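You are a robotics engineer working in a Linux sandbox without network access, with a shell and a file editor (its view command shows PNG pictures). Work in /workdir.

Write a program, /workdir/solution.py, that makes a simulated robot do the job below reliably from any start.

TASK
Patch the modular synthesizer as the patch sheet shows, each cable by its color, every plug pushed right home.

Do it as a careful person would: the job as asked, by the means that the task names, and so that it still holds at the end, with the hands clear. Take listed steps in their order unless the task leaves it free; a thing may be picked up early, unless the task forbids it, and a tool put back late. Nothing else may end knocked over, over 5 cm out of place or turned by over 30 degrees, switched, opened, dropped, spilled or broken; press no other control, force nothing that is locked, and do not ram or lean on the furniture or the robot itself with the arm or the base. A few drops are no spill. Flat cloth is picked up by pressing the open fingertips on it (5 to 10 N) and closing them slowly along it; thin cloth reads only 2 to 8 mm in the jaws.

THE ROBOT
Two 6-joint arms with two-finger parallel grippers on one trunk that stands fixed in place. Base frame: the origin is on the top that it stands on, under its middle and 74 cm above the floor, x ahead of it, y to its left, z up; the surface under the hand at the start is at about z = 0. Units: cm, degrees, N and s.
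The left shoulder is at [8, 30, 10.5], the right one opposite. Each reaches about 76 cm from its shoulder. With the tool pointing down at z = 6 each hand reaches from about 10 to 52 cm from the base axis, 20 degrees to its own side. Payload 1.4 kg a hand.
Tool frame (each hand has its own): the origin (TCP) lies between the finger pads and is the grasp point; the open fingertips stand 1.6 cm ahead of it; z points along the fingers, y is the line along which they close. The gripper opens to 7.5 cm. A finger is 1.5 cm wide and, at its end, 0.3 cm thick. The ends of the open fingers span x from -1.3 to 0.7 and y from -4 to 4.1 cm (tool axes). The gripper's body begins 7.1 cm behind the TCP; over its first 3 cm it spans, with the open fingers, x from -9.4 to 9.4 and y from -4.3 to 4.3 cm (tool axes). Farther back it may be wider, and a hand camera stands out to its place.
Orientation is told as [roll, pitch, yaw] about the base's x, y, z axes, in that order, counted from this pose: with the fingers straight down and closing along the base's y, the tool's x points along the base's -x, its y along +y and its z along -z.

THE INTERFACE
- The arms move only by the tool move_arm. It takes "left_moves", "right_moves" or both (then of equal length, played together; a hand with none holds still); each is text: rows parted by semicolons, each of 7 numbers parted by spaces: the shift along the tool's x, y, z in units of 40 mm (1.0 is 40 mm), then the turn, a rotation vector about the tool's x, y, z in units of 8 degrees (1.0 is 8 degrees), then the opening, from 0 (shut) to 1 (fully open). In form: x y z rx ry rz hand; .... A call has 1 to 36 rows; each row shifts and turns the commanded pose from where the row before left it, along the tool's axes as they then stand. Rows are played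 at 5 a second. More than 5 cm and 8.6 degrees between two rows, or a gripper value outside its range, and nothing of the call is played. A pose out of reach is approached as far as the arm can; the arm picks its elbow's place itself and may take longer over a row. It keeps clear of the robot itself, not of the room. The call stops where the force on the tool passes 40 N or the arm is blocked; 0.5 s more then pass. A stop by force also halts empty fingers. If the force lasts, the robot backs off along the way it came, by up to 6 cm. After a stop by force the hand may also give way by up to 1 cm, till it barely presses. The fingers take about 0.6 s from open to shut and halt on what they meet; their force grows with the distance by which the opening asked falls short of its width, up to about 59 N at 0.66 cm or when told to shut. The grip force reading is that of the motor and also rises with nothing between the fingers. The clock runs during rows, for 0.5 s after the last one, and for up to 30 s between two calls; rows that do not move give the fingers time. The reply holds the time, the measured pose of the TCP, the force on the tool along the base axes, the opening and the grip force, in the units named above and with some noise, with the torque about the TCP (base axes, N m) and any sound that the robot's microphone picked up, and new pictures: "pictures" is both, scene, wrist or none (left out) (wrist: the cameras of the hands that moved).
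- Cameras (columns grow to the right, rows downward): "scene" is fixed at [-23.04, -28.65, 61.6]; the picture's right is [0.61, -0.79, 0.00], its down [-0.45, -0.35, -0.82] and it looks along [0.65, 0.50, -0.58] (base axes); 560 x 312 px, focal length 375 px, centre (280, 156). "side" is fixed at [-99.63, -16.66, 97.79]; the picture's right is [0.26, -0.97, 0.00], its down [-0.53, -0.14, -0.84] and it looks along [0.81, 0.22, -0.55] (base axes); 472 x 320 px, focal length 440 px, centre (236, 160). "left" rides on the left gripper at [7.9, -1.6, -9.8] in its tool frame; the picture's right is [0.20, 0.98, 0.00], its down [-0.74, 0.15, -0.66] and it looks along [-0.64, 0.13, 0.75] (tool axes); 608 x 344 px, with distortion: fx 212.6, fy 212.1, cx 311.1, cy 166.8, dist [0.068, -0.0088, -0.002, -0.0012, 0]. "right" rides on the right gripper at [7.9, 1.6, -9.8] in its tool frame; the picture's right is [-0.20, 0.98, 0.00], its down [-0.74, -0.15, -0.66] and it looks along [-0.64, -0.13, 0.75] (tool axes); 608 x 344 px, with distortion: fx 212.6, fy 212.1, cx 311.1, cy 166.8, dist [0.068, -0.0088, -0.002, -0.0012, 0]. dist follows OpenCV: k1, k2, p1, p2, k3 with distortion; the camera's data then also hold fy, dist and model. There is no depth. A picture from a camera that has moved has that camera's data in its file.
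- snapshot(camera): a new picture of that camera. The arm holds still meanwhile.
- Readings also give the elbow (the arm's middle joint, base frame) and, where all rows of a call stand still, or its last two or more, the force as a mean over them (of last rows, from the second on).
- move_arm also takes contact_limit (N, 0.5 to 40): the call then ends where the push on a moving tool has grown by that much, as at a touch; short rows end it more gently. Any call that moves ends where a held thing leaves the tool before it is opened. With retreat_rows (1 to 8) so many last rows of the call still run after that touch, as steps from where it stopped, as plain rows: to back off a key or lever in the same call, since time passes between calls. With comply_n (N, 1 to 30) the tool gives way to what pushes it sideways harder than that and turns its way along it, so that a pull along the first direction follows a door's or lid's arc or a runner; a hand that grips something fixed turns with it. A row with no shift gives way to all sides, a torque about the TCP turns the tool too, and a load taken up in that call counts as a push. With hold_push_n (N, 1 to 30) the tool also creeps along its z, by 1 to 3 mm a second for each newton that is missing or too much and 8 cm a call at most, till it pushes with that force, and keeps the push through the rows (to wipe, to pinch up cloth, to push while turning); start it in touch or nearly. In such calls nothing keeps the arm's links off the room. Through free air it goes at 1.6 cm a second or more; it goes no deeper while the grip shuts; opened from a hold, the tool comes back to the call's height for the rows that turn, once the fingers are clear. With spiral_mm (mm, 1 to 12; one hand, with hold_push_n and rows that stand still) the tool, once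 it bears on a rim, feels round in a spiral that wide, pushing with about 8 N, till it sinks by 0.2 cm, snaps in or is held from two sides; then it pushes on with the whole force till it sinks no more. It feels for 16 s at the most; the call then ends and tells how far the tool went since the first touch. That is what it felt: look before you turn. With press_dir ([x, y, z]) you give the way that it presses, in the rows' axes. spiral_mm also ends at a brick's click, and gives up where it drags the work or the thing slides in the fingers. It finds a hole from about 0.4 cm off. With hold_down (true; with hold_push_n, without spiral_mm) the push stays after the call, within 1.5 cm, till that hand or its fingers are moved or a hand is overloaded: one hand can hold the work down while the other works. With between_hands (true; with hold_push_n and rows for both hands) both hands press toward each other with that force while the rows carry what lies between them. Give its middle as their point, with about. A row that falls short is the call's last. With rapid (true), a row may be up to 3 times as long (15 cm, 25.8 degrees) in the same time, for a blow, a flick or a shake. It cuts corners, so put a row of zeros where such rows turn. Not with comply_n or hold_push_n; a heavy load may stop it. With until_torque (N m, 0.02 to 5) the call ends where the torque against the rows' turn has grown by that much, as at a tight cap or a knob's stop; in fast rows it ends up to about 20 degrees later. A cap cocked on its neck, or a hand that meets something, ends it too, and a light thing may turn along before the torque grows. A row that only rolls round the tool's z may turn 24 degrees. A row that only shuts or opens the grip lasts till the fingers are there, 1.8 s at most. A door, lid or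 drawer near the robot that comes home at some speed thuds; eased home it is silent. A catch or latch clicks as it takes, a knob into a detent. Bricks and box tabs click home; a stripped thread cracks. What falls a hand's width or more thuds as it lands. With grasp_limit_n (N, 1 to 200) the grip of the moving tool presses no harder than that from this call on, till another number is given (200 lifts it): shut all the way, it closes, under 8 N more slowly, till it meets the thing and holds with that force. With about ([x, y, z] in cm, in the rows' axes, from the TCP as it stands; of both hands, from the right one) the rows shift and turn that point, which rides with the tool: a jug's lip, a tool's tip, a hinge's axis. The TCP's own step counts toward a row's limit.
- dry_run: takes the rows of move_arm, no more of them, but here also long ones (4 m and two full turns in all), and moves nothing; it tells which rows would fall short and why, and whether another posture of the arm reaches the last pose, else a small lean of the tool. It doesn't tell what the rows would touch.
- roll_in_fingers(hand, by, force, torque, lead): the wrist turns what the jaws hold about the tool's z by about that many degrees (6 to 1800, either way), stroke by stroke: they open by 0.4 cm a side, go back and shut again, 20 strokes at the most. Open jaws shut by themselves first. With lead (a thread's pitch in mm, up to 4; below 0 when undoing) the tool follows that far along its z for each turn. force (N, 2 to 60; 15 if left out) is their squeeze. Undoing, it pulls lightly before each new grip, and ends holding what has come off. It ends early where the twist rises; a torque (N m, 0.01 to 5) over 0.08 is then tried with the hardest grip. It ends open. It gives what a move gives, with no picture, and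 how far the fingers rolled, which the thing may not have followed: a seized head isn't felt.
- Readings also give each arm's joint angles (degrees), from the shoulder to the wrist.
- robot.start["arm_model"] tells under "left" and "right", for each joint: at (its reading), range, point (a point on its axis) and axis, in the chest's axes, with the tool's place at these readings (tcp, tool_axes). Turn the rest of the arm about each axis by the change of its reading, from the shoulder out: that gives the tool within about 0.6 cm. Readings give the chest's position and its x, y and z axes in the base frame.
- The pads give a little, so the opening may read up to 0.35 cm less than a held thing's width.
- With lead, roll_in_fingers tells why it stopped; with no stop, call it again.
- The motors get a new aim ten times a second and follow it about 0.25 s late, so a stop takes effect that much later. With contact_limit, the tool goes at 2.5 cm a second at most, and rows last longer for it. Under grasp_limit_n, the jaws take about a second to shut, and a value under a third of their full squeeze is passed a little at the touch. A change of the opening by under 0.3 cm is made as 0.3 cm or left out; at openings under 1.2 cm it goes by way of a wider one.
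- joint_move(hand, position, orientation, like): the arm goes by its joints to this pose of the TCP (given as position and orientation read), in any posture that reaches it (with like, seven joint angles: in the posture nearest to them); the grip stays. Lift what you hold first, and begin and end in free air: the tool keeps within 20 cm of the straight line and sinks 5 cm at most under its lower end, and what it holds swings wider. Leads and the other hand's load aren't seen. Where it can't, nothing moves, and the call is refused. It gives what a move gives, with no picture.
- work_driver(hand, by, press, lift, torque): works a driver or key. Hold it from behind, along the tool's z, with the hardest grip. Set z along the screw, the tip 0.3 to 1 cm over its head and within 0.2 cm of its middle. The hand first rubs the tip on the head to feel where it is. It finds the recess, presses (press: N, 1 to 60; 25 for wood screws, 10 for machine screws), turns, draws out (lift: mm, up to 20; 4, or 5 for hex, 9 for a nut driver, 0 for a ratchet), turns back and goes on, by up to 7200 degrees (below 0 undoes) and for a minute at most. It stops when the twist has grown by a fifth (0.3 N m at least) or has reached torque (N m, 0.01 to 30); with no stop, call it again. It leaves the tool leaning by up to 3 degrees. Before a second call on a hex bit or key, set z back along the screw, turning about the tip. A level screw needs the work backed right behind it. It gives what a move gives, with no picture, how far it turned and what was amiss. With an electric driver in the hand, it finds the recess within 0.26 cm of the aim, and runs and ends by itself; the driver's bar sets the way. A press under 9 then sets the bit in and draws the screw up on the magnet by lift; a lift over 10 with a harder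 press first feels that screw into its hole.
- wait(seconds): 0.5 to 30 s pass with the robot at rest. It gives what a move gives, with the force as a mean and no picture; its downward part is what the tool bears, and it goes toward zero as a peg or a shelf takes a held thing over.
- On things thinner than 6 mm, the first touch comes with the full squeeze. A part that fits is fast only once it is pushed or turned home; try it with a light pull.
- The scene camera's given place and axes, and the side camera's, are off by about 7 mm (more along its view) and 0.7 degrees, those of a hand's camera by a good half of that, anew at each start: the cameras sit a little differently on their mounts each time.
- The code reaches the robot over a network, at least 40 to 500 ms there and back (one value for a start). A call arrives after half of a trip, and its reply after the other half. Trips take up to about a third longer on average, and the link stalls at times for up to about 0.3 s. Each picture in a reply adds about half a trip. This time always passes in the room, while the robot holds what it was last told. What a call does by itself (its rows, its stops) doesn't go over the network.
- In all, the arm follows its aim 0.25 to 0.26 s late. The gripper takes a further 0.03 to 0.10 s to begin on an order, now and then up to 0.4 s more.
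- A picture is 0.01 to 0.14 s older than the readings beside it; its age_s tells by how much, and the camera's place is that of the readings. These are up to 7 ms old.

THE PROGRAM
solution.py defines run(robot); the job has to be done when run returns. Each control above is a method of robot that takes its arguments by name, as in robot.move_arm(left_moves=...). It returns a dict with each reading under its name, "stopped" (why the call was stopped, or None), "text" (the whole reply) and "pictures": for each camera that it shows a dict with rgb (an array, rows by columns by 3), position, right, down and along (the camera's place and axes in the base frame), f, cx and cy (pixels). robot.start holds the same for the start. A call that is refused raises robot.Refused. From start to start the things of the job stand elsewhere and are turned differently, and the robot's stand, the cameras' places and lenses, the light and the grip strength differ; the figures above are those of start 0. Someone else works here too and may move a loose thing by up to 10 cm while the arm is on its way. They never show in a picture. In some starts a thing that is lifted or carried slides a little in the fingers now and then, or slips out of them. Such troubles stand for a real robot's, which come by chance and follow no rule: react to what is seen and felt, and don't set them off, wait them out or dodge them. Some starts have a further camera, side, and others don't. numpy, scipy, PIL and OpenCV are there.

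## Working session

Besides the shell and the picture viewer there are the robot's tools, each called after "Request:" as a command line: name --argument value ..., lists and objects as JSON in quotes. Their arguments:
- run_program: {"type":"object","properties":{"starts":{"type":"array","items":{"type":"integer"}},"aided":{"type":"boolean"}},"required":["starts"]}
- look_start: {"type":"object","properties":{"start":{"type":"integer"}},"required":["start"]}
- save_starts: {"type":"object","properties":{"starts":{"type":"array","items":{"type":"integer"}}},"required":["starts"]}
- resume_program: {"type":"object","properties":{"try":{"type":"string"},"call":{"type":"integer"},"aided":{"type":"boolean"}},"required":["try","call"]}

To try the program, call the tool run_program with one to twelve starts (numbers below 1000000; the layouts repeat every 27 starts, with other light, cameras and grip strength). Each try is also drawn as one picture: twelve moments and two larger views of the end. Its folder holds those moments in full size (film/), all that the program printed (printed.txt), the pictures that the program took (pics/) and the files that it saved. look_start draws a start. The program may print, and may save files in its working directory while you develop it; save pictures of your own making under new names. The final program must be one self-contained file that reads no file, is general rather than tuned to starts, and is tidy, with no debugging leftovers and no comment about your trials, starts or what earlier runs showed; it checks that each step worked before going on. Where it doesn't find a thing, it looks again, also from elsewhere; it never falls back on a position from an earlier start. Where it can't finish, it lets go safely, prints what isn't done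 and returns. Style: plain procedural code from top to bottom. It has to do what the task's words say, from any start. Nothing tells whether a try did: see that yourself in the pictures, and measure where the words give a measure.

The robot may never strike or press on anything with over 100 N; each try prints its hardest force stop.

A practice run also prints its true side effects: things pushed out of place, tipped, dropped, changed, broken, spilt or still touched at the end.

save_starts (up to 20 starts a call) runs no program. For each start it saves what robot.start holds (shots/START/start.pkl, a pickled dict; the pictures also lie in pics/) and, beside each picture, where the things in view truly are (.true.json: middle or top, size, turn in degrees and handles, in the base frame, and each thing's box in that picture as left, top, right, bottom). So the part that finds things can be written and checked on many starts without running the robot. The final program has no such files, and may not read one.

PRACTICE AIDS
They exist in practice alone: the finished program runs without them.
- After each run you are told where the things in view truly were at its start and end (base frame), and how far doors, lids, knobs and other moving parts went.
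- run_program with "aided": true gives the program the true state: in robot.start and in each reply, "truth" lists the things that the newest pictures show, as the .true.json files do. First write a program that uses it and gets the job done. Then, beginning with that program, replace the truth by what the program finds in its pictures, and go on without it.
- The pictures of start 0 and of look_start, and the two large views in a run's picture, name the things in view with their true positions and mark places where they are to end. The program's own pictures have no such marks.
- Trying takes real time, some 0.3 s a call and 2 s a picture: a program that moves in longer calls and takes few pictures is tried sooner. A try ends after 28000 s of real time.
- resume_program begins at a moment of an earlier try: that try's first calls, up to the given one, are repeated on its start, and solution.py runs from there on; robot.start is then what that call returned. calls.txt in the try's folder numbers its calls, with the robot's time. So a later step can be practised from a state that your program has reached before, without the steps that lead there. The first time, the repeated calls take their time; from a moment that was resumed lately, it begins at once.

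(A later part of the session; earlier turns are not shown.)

```bash
cd /workdir && wc -l src/*.py && cat src/a_head.py src/g_move.py
```

```text
   69 src/a_head.py
   75 src/b_kin.py
   58 src/c_cam.py
  147 src/d_panel.py
  200 src/e_room.py
   76 src/f_calib.py
  208 src/g_move.py
  155 src/h_look.py
  232 src/i_plug.py
  132 src/j_plan.py
  282 src/k_take.py
  284 src/l_insert.py
   55 src/m_sheet.py
   40 src/x_start.py
   32 src/z_run.py
 2045 total
"""Patches the modular synthesizer as its patch sheet shows. Units: cm, degrees, N."""
import math
from contextlib import suppress
from functools import lru_cache
from itertools import product
from types import SimpleNamespace

import cv2
import numpy as np
from scipy.optimize import least_squares
from scipy.sparse.csgraph import dijkstra
from scipy.spatial.transform import Rotation

# What is known of the room, and of each arm, as the job goes on.
world = SimpleNamespace()
LEFT, RIGHT = ARMS = SimpleNamespace(name="left", side=1), SimpleNamespace(name="right", side=-1)

# ---------------------------------------------------------------- geometry

UP = np.array([0.0, 0.0, 1.0])
TOOL_DOWN = np.diag([-1.0, 1.0, -1.0])


def unit(v):
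    v = np.asarray(v, float)
    return v / np.maximum(np.linalg.norm(v, axis=-1, keepdims=True), 1e-12)


def turn(vector):
    """Rotation matrix of a rotation vector in degrees."""
    return cv2.Rodrigues(np.radians(np.asarray(vector, float)))[0]


def turn_of(matrix):
    return Rotation.from_matrix(matrix).as_rotvec(degrees=True)


def about_axis(axis, degrees):
    """Rotation matrices about x, y or z (0, 1, 2) for any array of angles."""
    cos, sin = np.cos(np.radians(degrees)), np.sin(np.radians(degrees))
    a, b = (axis + 1) % 3, (axis + 2) % 3
    matrix = np.zeros(np.shape(degrees) + (3, 3))
    matrix[..., axis, axis] = 1
    matrix[..., a, a] = matrix[..., b, b] = cos
    matrix[..., b, a], matrix[..., a, b] = sin, -sin
    return matrix


def heading(azimuth):
    return about_axis(2, azimuth)[..., 0]


def azimuth_of(v):
    return np.degrees(np.arctan2(v[..., 1], v[..., 0]))


def angle_between(a, b):
    return np.degrees(np.arccos(np.clip((unit(a) * unit(b)).sum(-1), -1, 1)))


def length(v):
    return np.linalg.norm(v, axis=-1)


def grid(*choices):
    """Every combination of the choices, as one array for each."""
    return [a.ravel() for a in np.meshgrid(*(np.asarray(c, float) for c in choices), indexing="ij")]


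# ---------------------------------------------------------------- moving

FRICTION = np.array([0.35, 1.3, 1.1, 1.35, 1.1, 1.1])  # degrees by which a joint trails its aim, to begin with
FINE = np.array([0.06, 0.06, 0.08, 0.12, 0.12, 0.3])  # degrees within which a joint counts as there
AIM_LOW, AIM_HIGH = JOINT_LOW + [0, -25, 0, 1.5, -6, 1.5], JOINT_HIGH + [0, 0, 0, -1.5, 6, -1.5]
FULL_SQUEEZE, LIGHT_SQUEEZE = 200, 12  # N; in a light grip a plug can turn between the pads


def take_reply(reply):
    world.reply = reply
    world.snapped |= "snap" in str(reply.get("heard"))
    for arm in ARMS:
        R = Rotation.from_euler("xyz", reply[f"{arm.name}_orientation"], degrees=True).as_matrix() @ TOOL_DOWN
        q = joints_of(arm.drawn, np.array(reply[f"{arm.name}_position"], float), R)
        if arm.q is not None:
            forget_passing(arm, np.maximum(np.abs(q - arm.q) - 0.1, 0))
        arm.q, arm.width = q, reply[f"{arm.name}_grip_width"]


def rows_between(arm, a, b, speed):
    """Postures from a to b, close enough for one row each."""
    count = 1
    while True:
        path = between(a, b, count)
        p, R = tool_pose(arm, np.vstack([a, path]))
        turned = length(turn_of(np.swapaxes(R[:-1], 1, 2) @ R[1:]))
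        excess = max(length(np.diff(p, axis=0)).max() / 4.6, turned.max() / 8.2) / speed
        if excess <= 1:
            return list(path)
        count = max(count + 1, int(count * excess))


def play(arm, aims, speed=1.0, picture=False):
    """Commands the joints through aims; tells whether all of it was played."""
    aims = [arm.aim, *np.clip(aims, AIM_LOW, AIM_HIGH)]
    path = [q for a, b in zip(aims, aims[1:]) for q in rows_between(arm, a, b, speed)]
    while path:
        part, path = path[:36], path[36:]
        p, R = tool_pose(arm, np.array([arm.aim, *part]))
        shifts = np.einsum("nab,na->nb", R[:-1], np.diff(p, axis=0)) / 4
        turns = turn_of(np.swapaxes(R[:-1], 1, 2) @ R[1:]) / 8
        rows = "; ".join(" ".join(f"{x:.5f}" for x in (*s, *t, arm.gap / FULL_GAP)) for s, t in zip(shifts, turns))
        reply = world.robot.move_arm(**{f"{arm.name}_moves": rows}, grasp_limit_n=arm.squeeze,
                                     pictures="wrist" if picture and not path else "none")
        take_reply(reply)
        arm.aim = part[-1]
        if reply["stopped"] or "out of reach" in reply["text"]:
            arm.aim, arm.in_step = arm.q, False
            return False
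    return True


def get_in_step(arm):
    """After a stop the robot's commanded pose isn't known exactly; a joint move sets it anew."""
    if arm.in_step:
        return
    q = np.clip(arm.q, JOINT_LOW + 1, JOINT_HIGH - 1)
    p, R = tool_pose(arm.drawn, q)
    orientation = Rotation.from_matrix(R @ TOOL_DOWN).as_euler("xyz", degrees=True)
    try:
        take_reply(world.robot.joint_move(hand=arm.name, position=p.tolist(), orientation=orientation.tolist(),
                                          like=list(world.reply[f"{arm.name}_joint angles"])))
        arm.aim, arm.in_step = q, True
    except world.robot.Refused:
        pass


def at_ease(arm, q):
    """The aim at which the joints stay at the readings q."""
    return q + arm.lag.mean(0)


def follow(arm, path, speed=1.0, picture=False, learn=True, pushes=None):
    """Leads the joints' readings along path, each aim ahead by what friction and any downward push (N) take."""
    start, at, way, aim = arm.q, arm.q, np.zeros(6), at_ease(arm, arm.q)
    aims = []
    for q, push in zip(path, np.zeros(len(path)) if pushes is None else pushes):
        moving = np.abs(q - at) > FINE
        way = np.where(moving, np.sign(q - at), way)
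        lag = np.where(way > 0, arm.lag[1], arm.lag[0])
        load = joint_torques(arm, q, tool_pose(arm, q)[0], -push * UP) / STIFFNESS
        if np.abs(q - at).max() > 4 and not push:
            aims.append(np.where(moving, at + lag, aim))
        aim = np.where(moving, q + lag, aim)
        aims.append(aim + load)
        arm.way = np.clip(arm.way + np.where(moving, q - at, 0) / 0.15, -1, 1)
        at = np.where(moving, q, at)
    if not play(arm, [*aims, aims[-1], aims[-1], at_ease(arm, path[-1]) + load], speed, picture):
        raise RuntimeError("the arm was stopped")
    if learn and pushes is None:
        stuck = np.abs(arm.q - start) < np.minimum(FINE, np.abs(at - start) / 2)
        change = 0.7 * np.clip(at - arm.q + 0.1 * way * stuck, -0.5, 0.5)
        arm.lag = np.clip(arm.lag + change * [way < 0, way > 0], FRICTION * [[-2.5], [-1]], FRICTION * [[1], [2.5]])


def bear(arm, p, R, pushes):
    """Leads the tool through true poses, pushing down all the while."""
    q = joints_of(arm, p, R)
    if joint_room(q).min() < -1:
        raise RuntimeError("a pose is out of reach")
    follow(arm, [as_read(arm, posture) for posture in q], pushes=np.broadcast_to(pushes, len(q)))


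def line_to(arm, p, R):
    """Readings along the straight way of the tool from where it is to a true pose."""
    here, axes = true_pose(arm)
    swing = turn_of(R @ axes.T)
    shares = between(0, 1, int(max(length(p - here) / 1.2, length(swing) / 4)) + 1)
    path = joints_of(arm, here + (p - here) * shares, np.array([turn(swing * s) for s in shares]) @ axes)
    if joint_room(path[-1]) < -1:
        raise RuntimeError("a pose is out of reach")
    return [as_read(arm, q) for q in path]


def reach(arm, p, R):
    """Brings the tool to a true pose, even against the pull of a cord."""
    path = line_to(arm, p, R)
    follow(arm, path, speed=0.35)
    for _ in range(3):
        if length(true_pose(arm)[0] - p) > 0.25:
            behind = np.clip(path[-1] - arm.q, -2 * FRICTION, 2 * FRICTION) * [1, 0.5, 0.5, 1, 1, 1]
            loosen = np.sign(behind) * (np.abs(behind) > FINE) * np.ptp(arm.lag, axis=0) / 2
            play(arm, [arm.aim + behind + loosen] * 3 + [arm.aim + behind])


def joint_ways(arm, point):
    """How a point of the hand moves for each degree of each joint."""
    points, axes, _, _ = joint_lines(arm, true_joints(arm))
    return np.radians(np.cross(axes, point - points))


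def nudge(arm, point, shift):
    """Shifts a point of the hand a little, by the three joints that do it most finely."""
    joints = [1, 3, 4]
    ways = joint_ways(arm, point)[joints]
    change = np.zeros(6)
    change[joints] = np.linalg.solve(ways @ ways.T + 1e-4 * np.eye(3), ways @ shift)
    follow(arm, [as_read(arm, true_joints(arm) + change)])


def press(arm, point, steps):
    """Bears on something with a point of the hand, by aiming the soft joints beyond where they can get.

    Each step lowers the point by the shoulder, strokes it sideways by the base joint (cm) and pushes down (N).
    """
    sideways, downward = joint_ways(arm, point)[:2]
    aims = []
    for sink, stroke, push in steps:
        turns = np.array([stroke / length(sideways), sink / -downward[2], 0, 0, 0, 0])
        torques = joint_torques(arm, true_joints(arm), point, np.sign(stroke) * unit(sideways) - push * UP)
        aims.append(at_ease(arm, arm.q) + turns + np.sign(turns) * np.ptp(arm.lag, axis=0) / 2 + torques / STIFFNESS)
    return play(arm, aims)


def relax(arm, picture=False):
    play(arm, [at_ease(arm, arm.q)] * 2, picture=picture)


def way_out(R):
    """The direction, upwards for the most part, in which open fingers leave a plug."""
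    return unit(UP - R[..., 1] * R[..., 2, 1, None] - 0.4 * R[..., 2])


def withdraw(arm, distance):
    """Lifts the hand, if need be drawing it in as well; not if something is caught in the jaws and would be dragged."""
    get_in_step(arm)
    if arm.width < arm.gap - 0.6:
        grip(arm, arm.gap)
    if arm.width < arm.gap - 0.6:
        raise InterruptedError(f"something has caught in the {arm.name} hand")
    p, R = true_pose(arm)
    ends = p + distance * unit(way_out(R) + np.array([0, 0.5, 1, -0.5])[:, None] * unit((arm.base - p) * [1, 1, 0]))
    best = np.argmax(np.minimum(joint_room(joints_of(arm, ends, R)), 1))
    follow(arm, line_to(arm, ends[best], R), speed=0.45, learn=False)


def grip(arm, gap, picture=False, squeeze=FULL_SQUEEZE):
    arm.gap, arm.squeeze = gap, squeeze
    play(arm, [arm.aim], picture=picture)


def travel(arm, goals, picture=False):
    """Goes through free air to the first of the true postures that there is a way to, and returns its index."""
    get_in_step(arm)
    for index, goal in enumerate(goals):
        path = plan_path(arm, true_joints(arm), goal)
        if path:
            follow(arm, [as_read(arm, q) for q in path], picture=picture)
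            return index
    raise RuntimeError("found no free way")


def park(arm):
    """Raises an arm out of the other's way, pointing as far aside as the wall allows."""
    yaws = np.arange(75, -61, -15) * arm.side
    q = np.array([(yaw, -12, 50, 10, 0, 0) for yaw in yaws], float)
    centres, radii = robot_balls(arm, q, FULL_GAP)
    q = q[np.argsort(np.maximum(3 - (room_distance(centres, 21) - radii).min(1), 0), kind="stable")]
    arm.at_rest, arm.parked = arm_rods(arm, q[travel(arm, q)]), True


def take_turn(arm):
    """Only one arm works at a time."""
    if not other(arm).parked:
        park(other(arm))
    arm.parked = False
```

```bash
cd /workdir && cat src/l_insert.py src/z_run.py dev/hooks.py
```

```text
# ---------------------------------------------------------------- inserting plugs

HOVER = 0.8  # the tip's height over the panel from which it is set down
AT_ODDS = 0.7  # so much of a shift that one hand sees in the other comes from the errors of their calibrations
STROKES = (0.35, -0.55, 0.7, -0.85, 1.0, -1.1, 0.6)  # the joints' play and give take up about half a centimetre of each


def tip_of(arm):
    plug = held_plug(arm)
    return plug[:3] + TIP * plug[3:]


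def read_height(arm):
    """The tip's height by the readings alone, which a new calibration doesn't change."""
    p, R = tool_pose(arm.drawn, arm.q)
    return p[2] + R[2] @ (arm.held[:3] + TIP * arm.held[3:])


def showing_postures(arm, jack, whim):
    """Postures for an arm to hold its plug in front of a jack, and for the other to see it half from the side."""
    helper = other(arm)
    along, back, height, swerve, tilt, roll = grid(range(-21, 22, 7), (17, 23), (8, 12),
                                                   (-30, 0, 30), (30, 50, 70), range(-60, 61, 30))
    spots = on_plane(world.panel, np.column_stack([JACK_UV[jack][0] + along, -back])) + UP * height[:, None]
    R = pointing(azimuth_of(spots - arm.base) + swerve, tilt, roll)
    q = joints_of(arm, spots - R @ arm.held[:3], R)
    cost = 0.15 * np.abs(along) + among_cords(arm, q) + 0.1 * effort(q, arm.q) + 0.02 * np.abs(roll)
    cost += world.dice.uniform(0, 1, len(q))
    own, sign, spin = grid(free_postures(arm, q, standing_rods()), (1, -1), np.arange(0, 360, 30))
    own, face = own.astype(int), np.cross(arm.held[3:], [0, 1, 0])
    outward = np.einsum("nab,nb->na", R[own], 0.64 * face + 0.77 * sign[:, None] * [0, 1, 0])
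    elevation = 90 - angle_between(outward, UP)
    looks = sighting(helper, spots[own], 19, azimuth_of(-outward), elevation, spin)[0]
    cost = cost[own] + among_cords(helper, looks) + 0.1 * effort(looks, helper.q) + 0.2 * np.maximum(25 - elevation, 0)
    backdrop = spots[own] - outward * (spots[own, 2:] / np.maximum(outward[:, 2:], 0.25))
    cost += 5 * (in_axes(world.panel, backdrop)[:, 1] > -6) + world.dice.uniform(0, whim, len(cost))
    if tether(arm.colour) is not None:
        cost += 3 * np.maximum((outward * unit(tether(arm.colour) - spots[own])).sum(1), 0)
    fit = np.flatnonzero(joint_room(looks) > 8)
    for index in fit[np.argsort(cost[fit])[:2000]]:
        if clearance(helper, looks[index], helper.width, standing_rods() + arm_rods(arm, q[own[index]])) > 0.5:
            return q[own[index]], looks[index]
    raise RuntimeError("the plug can't be shown to the other hand")


def seen_in_fingers(arm, view):
    """The held plug as the other hand's view shows it, and how well it fits there."""
    (p, R), plug, free = true_pose(arm), held_plug(arm), view["free"]
    near = finger_shapes(arm.width, np.sign((view["p"] - p) @ R[:, 1]))
    fit, way, face = plug, plug[3:], np.cross(plug[3:], R[:, 1])
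    for spread in (0.6, 0.25):
        view["free"] = free * uncovered(view, [p + AT_ODDS * (fit - plug)[:3] + shape @ R.T for shape in near])
        changes = spread * np.array([shifting(way), shifting(face), tilting(face / 3)])
        fit, score = adjusted(view, arm.colour, fit, changes)
    odds = AT_ODDS * (fit[:3] - plug[:3] - lead_of(arm.held) * (fit[3:] - way))
    return fit - shifting((odds @ way) * way + np.clip(odds @ face, -0.45, 0.45) * face), score


def size_up(arm, jack, whim):
    """Measures how the plug sits in the fingers, which the hand's own camera can't tell, with the other's."""
    helper = other(arm)
    for attempt, enough in enumerate((0.45, 0.33, 0.21)):
        posture, look = showing_postures(arm, jack, whim + 6 * attempt)
        travel(arm, [posture])
        if arm.width < 0.85:
            raise RuntimeError("the plug has slipped")
        helper.parked, helper.gap = False, 0.3
        travel(helper, [look], picture=True)
        view = hand_view(helper)
        park(helper)
        plug, score = seen_in_fingers(arm, view)
        if score > enough:
            hold(arm, plug)
            return
    raise RuntimeError("the plug is not to be seen in the fingers")


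def set_down(arm, target, azimuth, rub):
    """Sets the tip down on the panel and maybe rubs it sideways, to drop into a hole nearby; tells where it ends."""
    hover = HOVER if rub else 2 * HOVER
    follow(arm, line_to(arm, *upright_pose(arm.held, target + UP * hover, azimuth)), speed=0.3, picture=True)
    see(arm)
    for _ in range(3):
        tip = tip_of(arm)
        fall = joint_ways(arm, tip)[1]
        miss = target + fall * hover / fall[2] - tip
        if length(miss - fall * miss[2] / fall[2]) > (0.08 if rub else 0.4) or abs(miss[2]) > 0.4:
            nudge(arm, tip, miss)
    sink = tip_of(arm)[2] - target[2] + (0.35 if rub else 0.7)
    steps = [(sink * share, 0, 0.7) for share in np.linspace(0.3, 1, 4 if rub else 7)]
    steps += [(sink, 0, 2.5 if rub else 1.5)] * 2
    if rub:
        steps += [(sink, stroke, 2.5) for stroke in STROKES for _ in range(3)]
        steps += [(sink, 0, push) for push in (2.5, 5, 6, 6, 6)]
    if not press(arm, tip_of(arm), steps) or arm.width < 0.85:
        raise RuntimeError("the plug has slipped")
    relax(arm, picture=True)
    see(arm)
    return tip_of(arm)


def find_jack(arm, jack, azimuth):
    """Feels for a jack with the tip, along the line of sight, where pictures tell least; tells whether it sank in."""
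    place = jack_place(jack)
    level = set_down(arm, place + heading(azimuth + 90), azimuth, rub=False)[2] - PANEL_HEIGHT
    on_panel = read_height(arm)
    for offset in (0, 0.27, -0.27, 0, 0.55, -0.55):
        if abs(level) > 0.8:
            break
        miss = set_down(arm, place + (offset - 0.1) * heading(azimuth) + level * UP, azimuth, rub=True) - place
        sunk = on_panel - read_height(arm)
        if sunk < 0.2:
            level, on_panel = miss[2], read_height(arm)
        elif abs(miss @ heading(azimuth + 90)) < 0.35:
            hold(arm, np.r_[place + UP * (TIP - sunk), -UP])
            return True
    return False


def insert(arm, jack):
    """Brings the tip of the held plug into a jack; returns the hand's azimuth."""
    for attempt in range(3):
        size_up(arm, jack, 6 * attempt)
        azimuths = insertions(arm, arm.held, jack)[0]
        if slant_of(arm.held) > 71 or not len(azimuths):
            take_anew(arm)
            continue
        track_panel()
        above = joints_of(arm, *upright_pose(arm.held, jack_place(jack) + UP * 4.5, azimuths))
        azimuth = azimuths[travel(arm, above, picture=True)]
        check_held(arm)
        if find_jack(arm, jack, azimuth):
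            world.filled[jack] = arm.colour
            world.home.discard(jack)
            return azimuth
        withdraw(arm, 4)
    raise RuntimeError("the plug did not find the jack")


def stand_up(arm, jack, azimuth):
    """Works the pin into the jack's mouth, then turns the hand up over the lightly held plug, to push harder there."""
    grip(arm, 0, squeeze=LIGHT_SQUEEZE)
    p, R = true_pose(arm)
    sways = 0.2 * np.sin(np.radians(np.arange(0, 721, 45)))
    most = min(0.9 * strength(arm, true_joints(arm), p), 12)
    bear(arm, p + sways[:, None] * heading(azimuth), R, np.linspace(6, most, len(sways)))
    relax(arm)
    (p, R), pivot = true_pose(arm), pivot_of(arm.held)
    turns = np.linspace(0, angle_between(R[:, 2], -UP) - pushing_slant(arm, jack, np.array([azimuth]))[0][0], 10)
    axes = np.array([turn(heading(azimuth + 90) * angle) @ R for angle in turns])
    bear(arm, p + R @ pivot - axes @ pivot, axes, 4)
    relax(arm)
    p, R = true_pose(arm)
    hold(arm, np.r_[p + R @ pivot - lead_of(arm.held) * UP, -UP])


def push_in(arm, jack):
    """Pushes ever harder, rocking about the pin, until the plug snaps home or the arm can do no more; lets it go."""
    most, place = min(strength(arm, true_joints(arm), jack_place(jack)), FIRM), jack_place(jack)
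    grip(arm, 0, squeeze=30)
    start = true_pose(arm)[0]
    for share, rock in ((0.45, 5), (0.7, 3.5), (1, 0)):
        p, R = true_pose(arm)
        if world.snapped or arm.width < 0.85 or length((p - start)[:2]) > 2:
            break
        if rock:
            turns = np.array([turn(R[:, 1] * rock * wave) for wave in np.sin(np.radians(np.arange(0, 361, 22.5)))])
            bear(arm, place + turns @ (p - place), turns @ R, share * most)
        else:
            press(arm, place, [(0.1, 0.1 * (-1) ** (row // 2), most) for row in range(7)])
    relax(arm)
    if not world.snapped and arm.held is not None:
        miss = tip_of(arm) - place
        if length(miss[:2]) > 1.2 or not 0.4 < -miss[2] < 1.5:
            del world.filled[jack]
            raise RuntimeError("the plug is not in the jack")
    grip(arm, 2.6)
    arm.held = None


def pushing_pose(arm, jack, azimuth):
    slant = pushing_slant(arm, jack, np.array([azimuth]))[0][0]
    return upright_pose(held_at(slant), jack_place(jack) - UP * 0.6, azimuth)


def reach_for_standing(jack):
    """Brings open fingers over the plug that stands in a jack; returns the arm and the hand's azimuth."""
    options = [(cost + world.dice.uniform(0, 1.5), arm.side, azimuth) for arm in ARMS for slant in (24, 36)
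               for azimuth, cost in zip(*insertions(arm, held_at(slant), jack))]
    if not options:
        raise RuntimeError("the jack is out of reach")
    _, side, azimuth = min(options)
    arm = LEFT if side == LEFT.side else RIGHT
    take_turn(arm)
    arm.gap = 2.6
    p, R = pushing_pose(arm, jack, azimuth)
    travel(arm, [joints_of(arm, p + 5 * way_out(R), R)], picture=True)
    see(arm)
    return arm, azimuth


def regrip(arm, jack, azimuth):
    """Takes a plug that stands in its jack from more above, where the arm can push harder."""
    get_in_step(arm)
    follow(arm, line_to(arm, *pushing_pose(arm, jack, azimuth)), speed=0.4, picture=True)
    see(arm)
    reach(arm, *pushing_pose(arm, jack, azimuth))
    grip(arm, 0)
    if 0.85 < arm.width < 1.5:
        return
    if jack in world.doubtful:
        world.last_seen[world.filled.pop(jack)] = jack_place(jack)
    world.doubtful ^= {jack}
    raise RuntimeError("the fingers found no plug in the jack")


def plug_in(colour, jack, whim):
    """Puts a plug of a colour into a jack, unless one stands there, and pushes it until it snaps home."""
    world.snapped = False
    track_panel()
    arm = None if jack in world.filled else fetch(colour, jack, whim)
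    if arm:
        azimuth = insert(arm, jack)
        stand_up(arm, jack, azimuth)
        push_in(arm, jack)
    else:
        arm, azimuth = reach_for_standing(jack)
    for _ in range(2):
        if not world.snapped:
            regrip(arm, jack, azimuth)
            push_in(arm, jack)
    world.last_seen[colour] = on_plane(world.panel, (JACK_UV[jack][0], -15)) * [1, 1, 0]
    withdraw(arm, 5)
    if not (world.snapped or jack in world.home):
        raise RuntimeError("the plug did not snap home")


def back_off(arm, jack):
    """After a mishap, the hand lays down what it holds, or else lets it go, and rises."""
    for _ in range(2):
        if arm.held is not None and arm.width > 0.5 and jack not in world.filled:
            with suppress(RuntimeError):
                withdraw(arm, 4)
                take_turn(arm)
                lay_down(arm, {each.name: insertion_costs(each, jack) for each in ARMS})
                return
    if arm.held is not None:
        world.last_seen[arm.colour], arm.held = true_pose(arm)[0] * [1, 1, 0], None
    get_in_step(arm)
    relax(arm)
    grip(arm, max(arm.gap, 2.6))
    if among_cords(arm, true_joints(arm)) > 0:
        with suppress(RuntimeError):
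            withdraw(arm, 5)


def connect(colour, jack):
    """Tries several times to get a plug home in a jack; tells whether it did."""
    for attempt in range(6 if world.mishaps < 30 else 1):
        try:
            plug_in(colour, jack, whim=0.6 * attempt)
            return True
        except RuntimeError:
            world.mishaps += 1
            for arm in (arm for arm in ARMS if not arm.parked):
                back_off(arm, jack)
        if world.snapped:
            return True
    return False


def emptied():
    """Those of the filled jacks that two looks from above show empty, with nothing of their plug's colour over them."""
    views, jacks = [], []
    for _ in range(3):
        views.append(look_at(handiest(world.panel[0]), all_jacks(), (32, 38), (50, 65), views))
    for jack, colour in world.filled.items():
        body = jack_place(jack) + UP * np.linspace(0.5, 2.5, 5)[:, None]
        open_in = [view for view in views if "marks" in view and length(view["marks"][0] - JACK_UV[jack]).min() < 0.1]
        if len(open_in) > 1 and max(sample(tint(view, colour), project(view, body)).mean() for view in open_in) < 0.3:
            jacks.append(jack)
    return jacks


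def patch(wanted, undone):
    """Plugs in what is undone, and strikes off what it has done; then goes over the panel once more."""
    for _ in range(2):
        for jack in list(undone):
            if connect(wanted[jack], jack):
                undone.remove(jack)
                world.home.add(jack)
        with suppress(RuntimeError):
            for jack in emptied():
                del world.filled[jack]
                undone += [jack] * (jack not in undone)
        if not undone:
            return


def run(robot):
    begin(robot)
    try:
        wanted = prepare()
    except RuntimeError as trouble:
        print(f"Nothing is patched: {trouble}.")
        return
    undone = list(wanted)
    try:
        patch(wanted, undone)
        for arm in ARMS:
            with suppress(RuntimeError):
                take_turn(arm)
    except InterruptedError as trouble:
        print(f"Stopped with open jaws: {trouble}.")
    for row, column in undone:
        print(f"Not done: the {wanted[row, column]} plug in {row}put {column % 2 + 1} of the {MODULES[column // 2]}.")

# ======== hooks
def _truth(colour):
    T=world.reply.get('truth') or []
    T=T.get('things',[]) if isinstance(T,dict) else T
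    return [(t['centre'],t['yaw'],t.get('tilt')) for t in T if t['name']==colour+' plug']
def _short(x):
    if isinstance(x,SimpleNamespace) and hasattr(x,'slant'): return f'<{x.arm.name} s{x.slant:.0f} t{angle_between(x.R[:,2],-UP):.0f} c{x.cost:.1f} {x.plug}>'
    if isinstance(x,SimpleNamespace): return getattr(x,'name',None) or f'<{x.arm.name} {x.slant:.0f} c{x.cost:.1f} {x.plug}>'
    if isinstance(x,dict): return ('view'+('+' if 'marks' in x else '-')) if 'rgb' in x else 'dict'
    if isinstance(x,(list,tuple)): return '['+' '.join(_short(y) for y in x[:6])+']'
    if isinstance(x,(float,np.floating)): return f'{x:.2f}'
    if isinstance(x,np.ndarray) and x.size>12: return f'array{x.shape}'
    return str(x)
def _hook(name,extra=None):
    if name not in globals(): return
    f=globals()[name]
    def g(*a,**k):
        try: r=f(*a,**k)
        except RuntimeError as e: note(name,_short(a),'RAISED',e); raise
        note(name,_short(a),'->',_short(r),*(extra(r,*a,**k) if extra else ())); return r
    globals()[name]=g
def _sum(): return dict(state=world.state.copy(),filled=dict(world.filled))
def _k_see(r,arm): keep('see',arm=arm.name,p=r['p'],R=r['R'],marks='marks' in r,held=arm.held,width=arm.width,pose=true_pose(arm),**_sum()); return ()
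_see0=see
def see(arm):
    before=hand_camera(arm); r=_see0(arm); _k_see(r,arm)
    note('   see',arm.name,len(r['marks'][0]) if 'marks' in r else '-',r['p']-before['p'],f"{length(turn_of(r['R']@before['R'].T)):.2f}"); return r
for _n in ('calibrate','choose_grasp','find_plugs','insert','plug_in','connect','push_in','regrip','rake','read_sheet','seat_depth','back_off','park','refind_panel'): _hook(_n)
_hook('locate',lambda r,c,*k:(_truth(c),))
_hook('lay_down',lambda r,a,*k:(world.last_seen[a.colour],_truth(a.colour)))
_hook('take',lambda r,g,c:(g.arm.held,g.arm.width))
_hook('check_held',lambda r,a:(a.held,_truth(a.colour)))
def _rel(a,t):
    d=unit(true_pose(a)[1][:,2]*[1,1,0]); j=min(JACK_UV,key=lambda j:length(jack_place(j)-t)); m=tip_of(a)-jack_place(j); return np.array([m@d,m@np.cross(UP,d),m[2]])
_hook('set_down',lambda r,a,t,*k,**kk:('rel',_rel(a,t),_tilt(a).split(' ht')[0],[x for x in _truth(a.colour) if length(np.array(x[0])-t)<7]))
_hook('refit_plug'); _hook('find_jack'); _hook('panel_near',lambda r,v,p:(r-p if r is not None else '',)); _hook('emptied'); _hook('close_on',lambda r,a,*k:(a.held,a.width,_tilt(a)))
_size0,_fingers0=size_up,seen_in_fingers
def size_up(arm,*a):
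    try: return _size0(arm,*a)
    except RuntimeError as e: note('size_up RAISED',e); raise
def seen_in_fingers(arm,view):
    plug=held_plug(arm); base=view['free']; fit,score=_fingers0(arm,view)
    T=_truth(arm.colour); t=min(T,key=lambda t:length(np.array(t[0])-fit[:3])) if T else None; p,R=true_pose(arm)
    keep('watched',n=_ncalls(),view={k:view[k] for k in('name','p','R','lens')},own=np.packbits(base),pose=(p,R),width=arm.width,plug=plug,held=arm.held,fit=fit,score=score,truth=t,colour=arm.colour,arm=arm.name,balance=dict(world.balance),**_sum())
    face=np.cross(plug[3:],R[:,1]); d=fit[:3]-plug[:3]
    note('   watched',f'{score:.2f} slant {slant_of(np.r_[0,0,0,plug[3:]@R]):.0f}->{slant_of(np.r_[0,0,0,fit[3:]@R]):.1f} along {d@plug[3:]:.2f} face {d@face:.2f} tilt {angle_between(fit[3:],-UP):.0f}/{t[2] if t else 0}')
    return fit,score
_SNAPS={}
def _ncalls(): return sum(1 for e in _LOG if e[0]=='call')+_BASE[0]
def _plain(x):
    if x is LEFT or x is RIGHT: return ('arm',x.name)
    if isinstance(x,(list,tuple)) and any(isinstance(y,dict) for y in x): return None
    return x if not isinstance(x,SimpleNamespace) else None
def _snapper(name):
    if name not in globals(): return
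    f=globals()[name]
    def g(*a,**k):
        w={n:v for n,v in vars(world).items() if n not in('robot','reply')}; w['search_views']=[]; w['tried']=[]
        _SNAPS.setdefault(_ncalls(),_pk.dumps((name,[_plain(x) for x in a],w,*[dict(vars(x),first_view=dict(lens=x.first_view['lens'],grey=np.zeros((344,608),bool))) for x in ARMS]))); note('>>',name,_short(a)); return f(*a,**k)
    globals()[name]=g
for _n in ('connect','plug_in','insert','inspect'): _snapper(_n)
_dump0=dump
def dump(): _dump0(); _pk.dump(_SNAPS,open('snaps.pkl','wb'))
def restore(robot,run_name,call):
    name,a,w,l,r=_pk.loads(_pk.load(open(f'/workdir/runs/{run_name}/snaps.pkl','rb'))[call])
    vars(world).update(w); vars(LEFT).update(l); vars(RIGHT).update(r); world.robot=robot; world.reply=dict(robot.start,pictures={}); _BASE[0]=call; note('RESUMED',call)
    if 'clock' in robot.start: take_reply(world.reply)
    else: take_reply(robot.wait(seconds=0.5))
    return [(LEFT if x[1]=='left' else RIGHT) if isinstance(x,tuple) and x[0]=='arm' else x for x in a]
def _tilt(arm):
    p,R=true_pose(arm); T=_truth(arm.colour)
    if not T: return ''
    c,y,t=min(T,key=lambda t:length(np.array(t[0])-p)); d=np.radians(y-90-azimuth_of(np.cross(R[:,1],UP)))
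    way=np.r_[heading(y-90)[:2]*math.sin(math.radians(t)),-math.cos(math.radians(t))]@R
    return f"z{c[2]} al{t*np.cos(d):.0f} sd{t*np.sin(d):.0f} ht{angle_between(R[:,2],-UP):.0f} slant{math.degrees(math.atan2(way[0],way[2])):.0f}/{math.degrees(math.atan2(arm.held[3],arm.held[5])) if arm.held is not None else 0:.0f} w{arm.width} F{world.reply[arm.name+'_contact_force'][2]:.0f} g{world.reply[arm.name+'_grip_force']:.0f}"
def _brief(name):
    f=globals()[name]
    def g(arm,*a,**k):
        b=_tilt(arm)
        try: r=f(arm,*a,**k)
        except RuntimeError as e: note('##',name,b,'RAISED',e); raise
        note('##',name,b,'=>',_tilt(arm)); return r
    globals()[name]=g
for _n in ('bear','take_anew','push_in','regrip'): _brief(_n)
```

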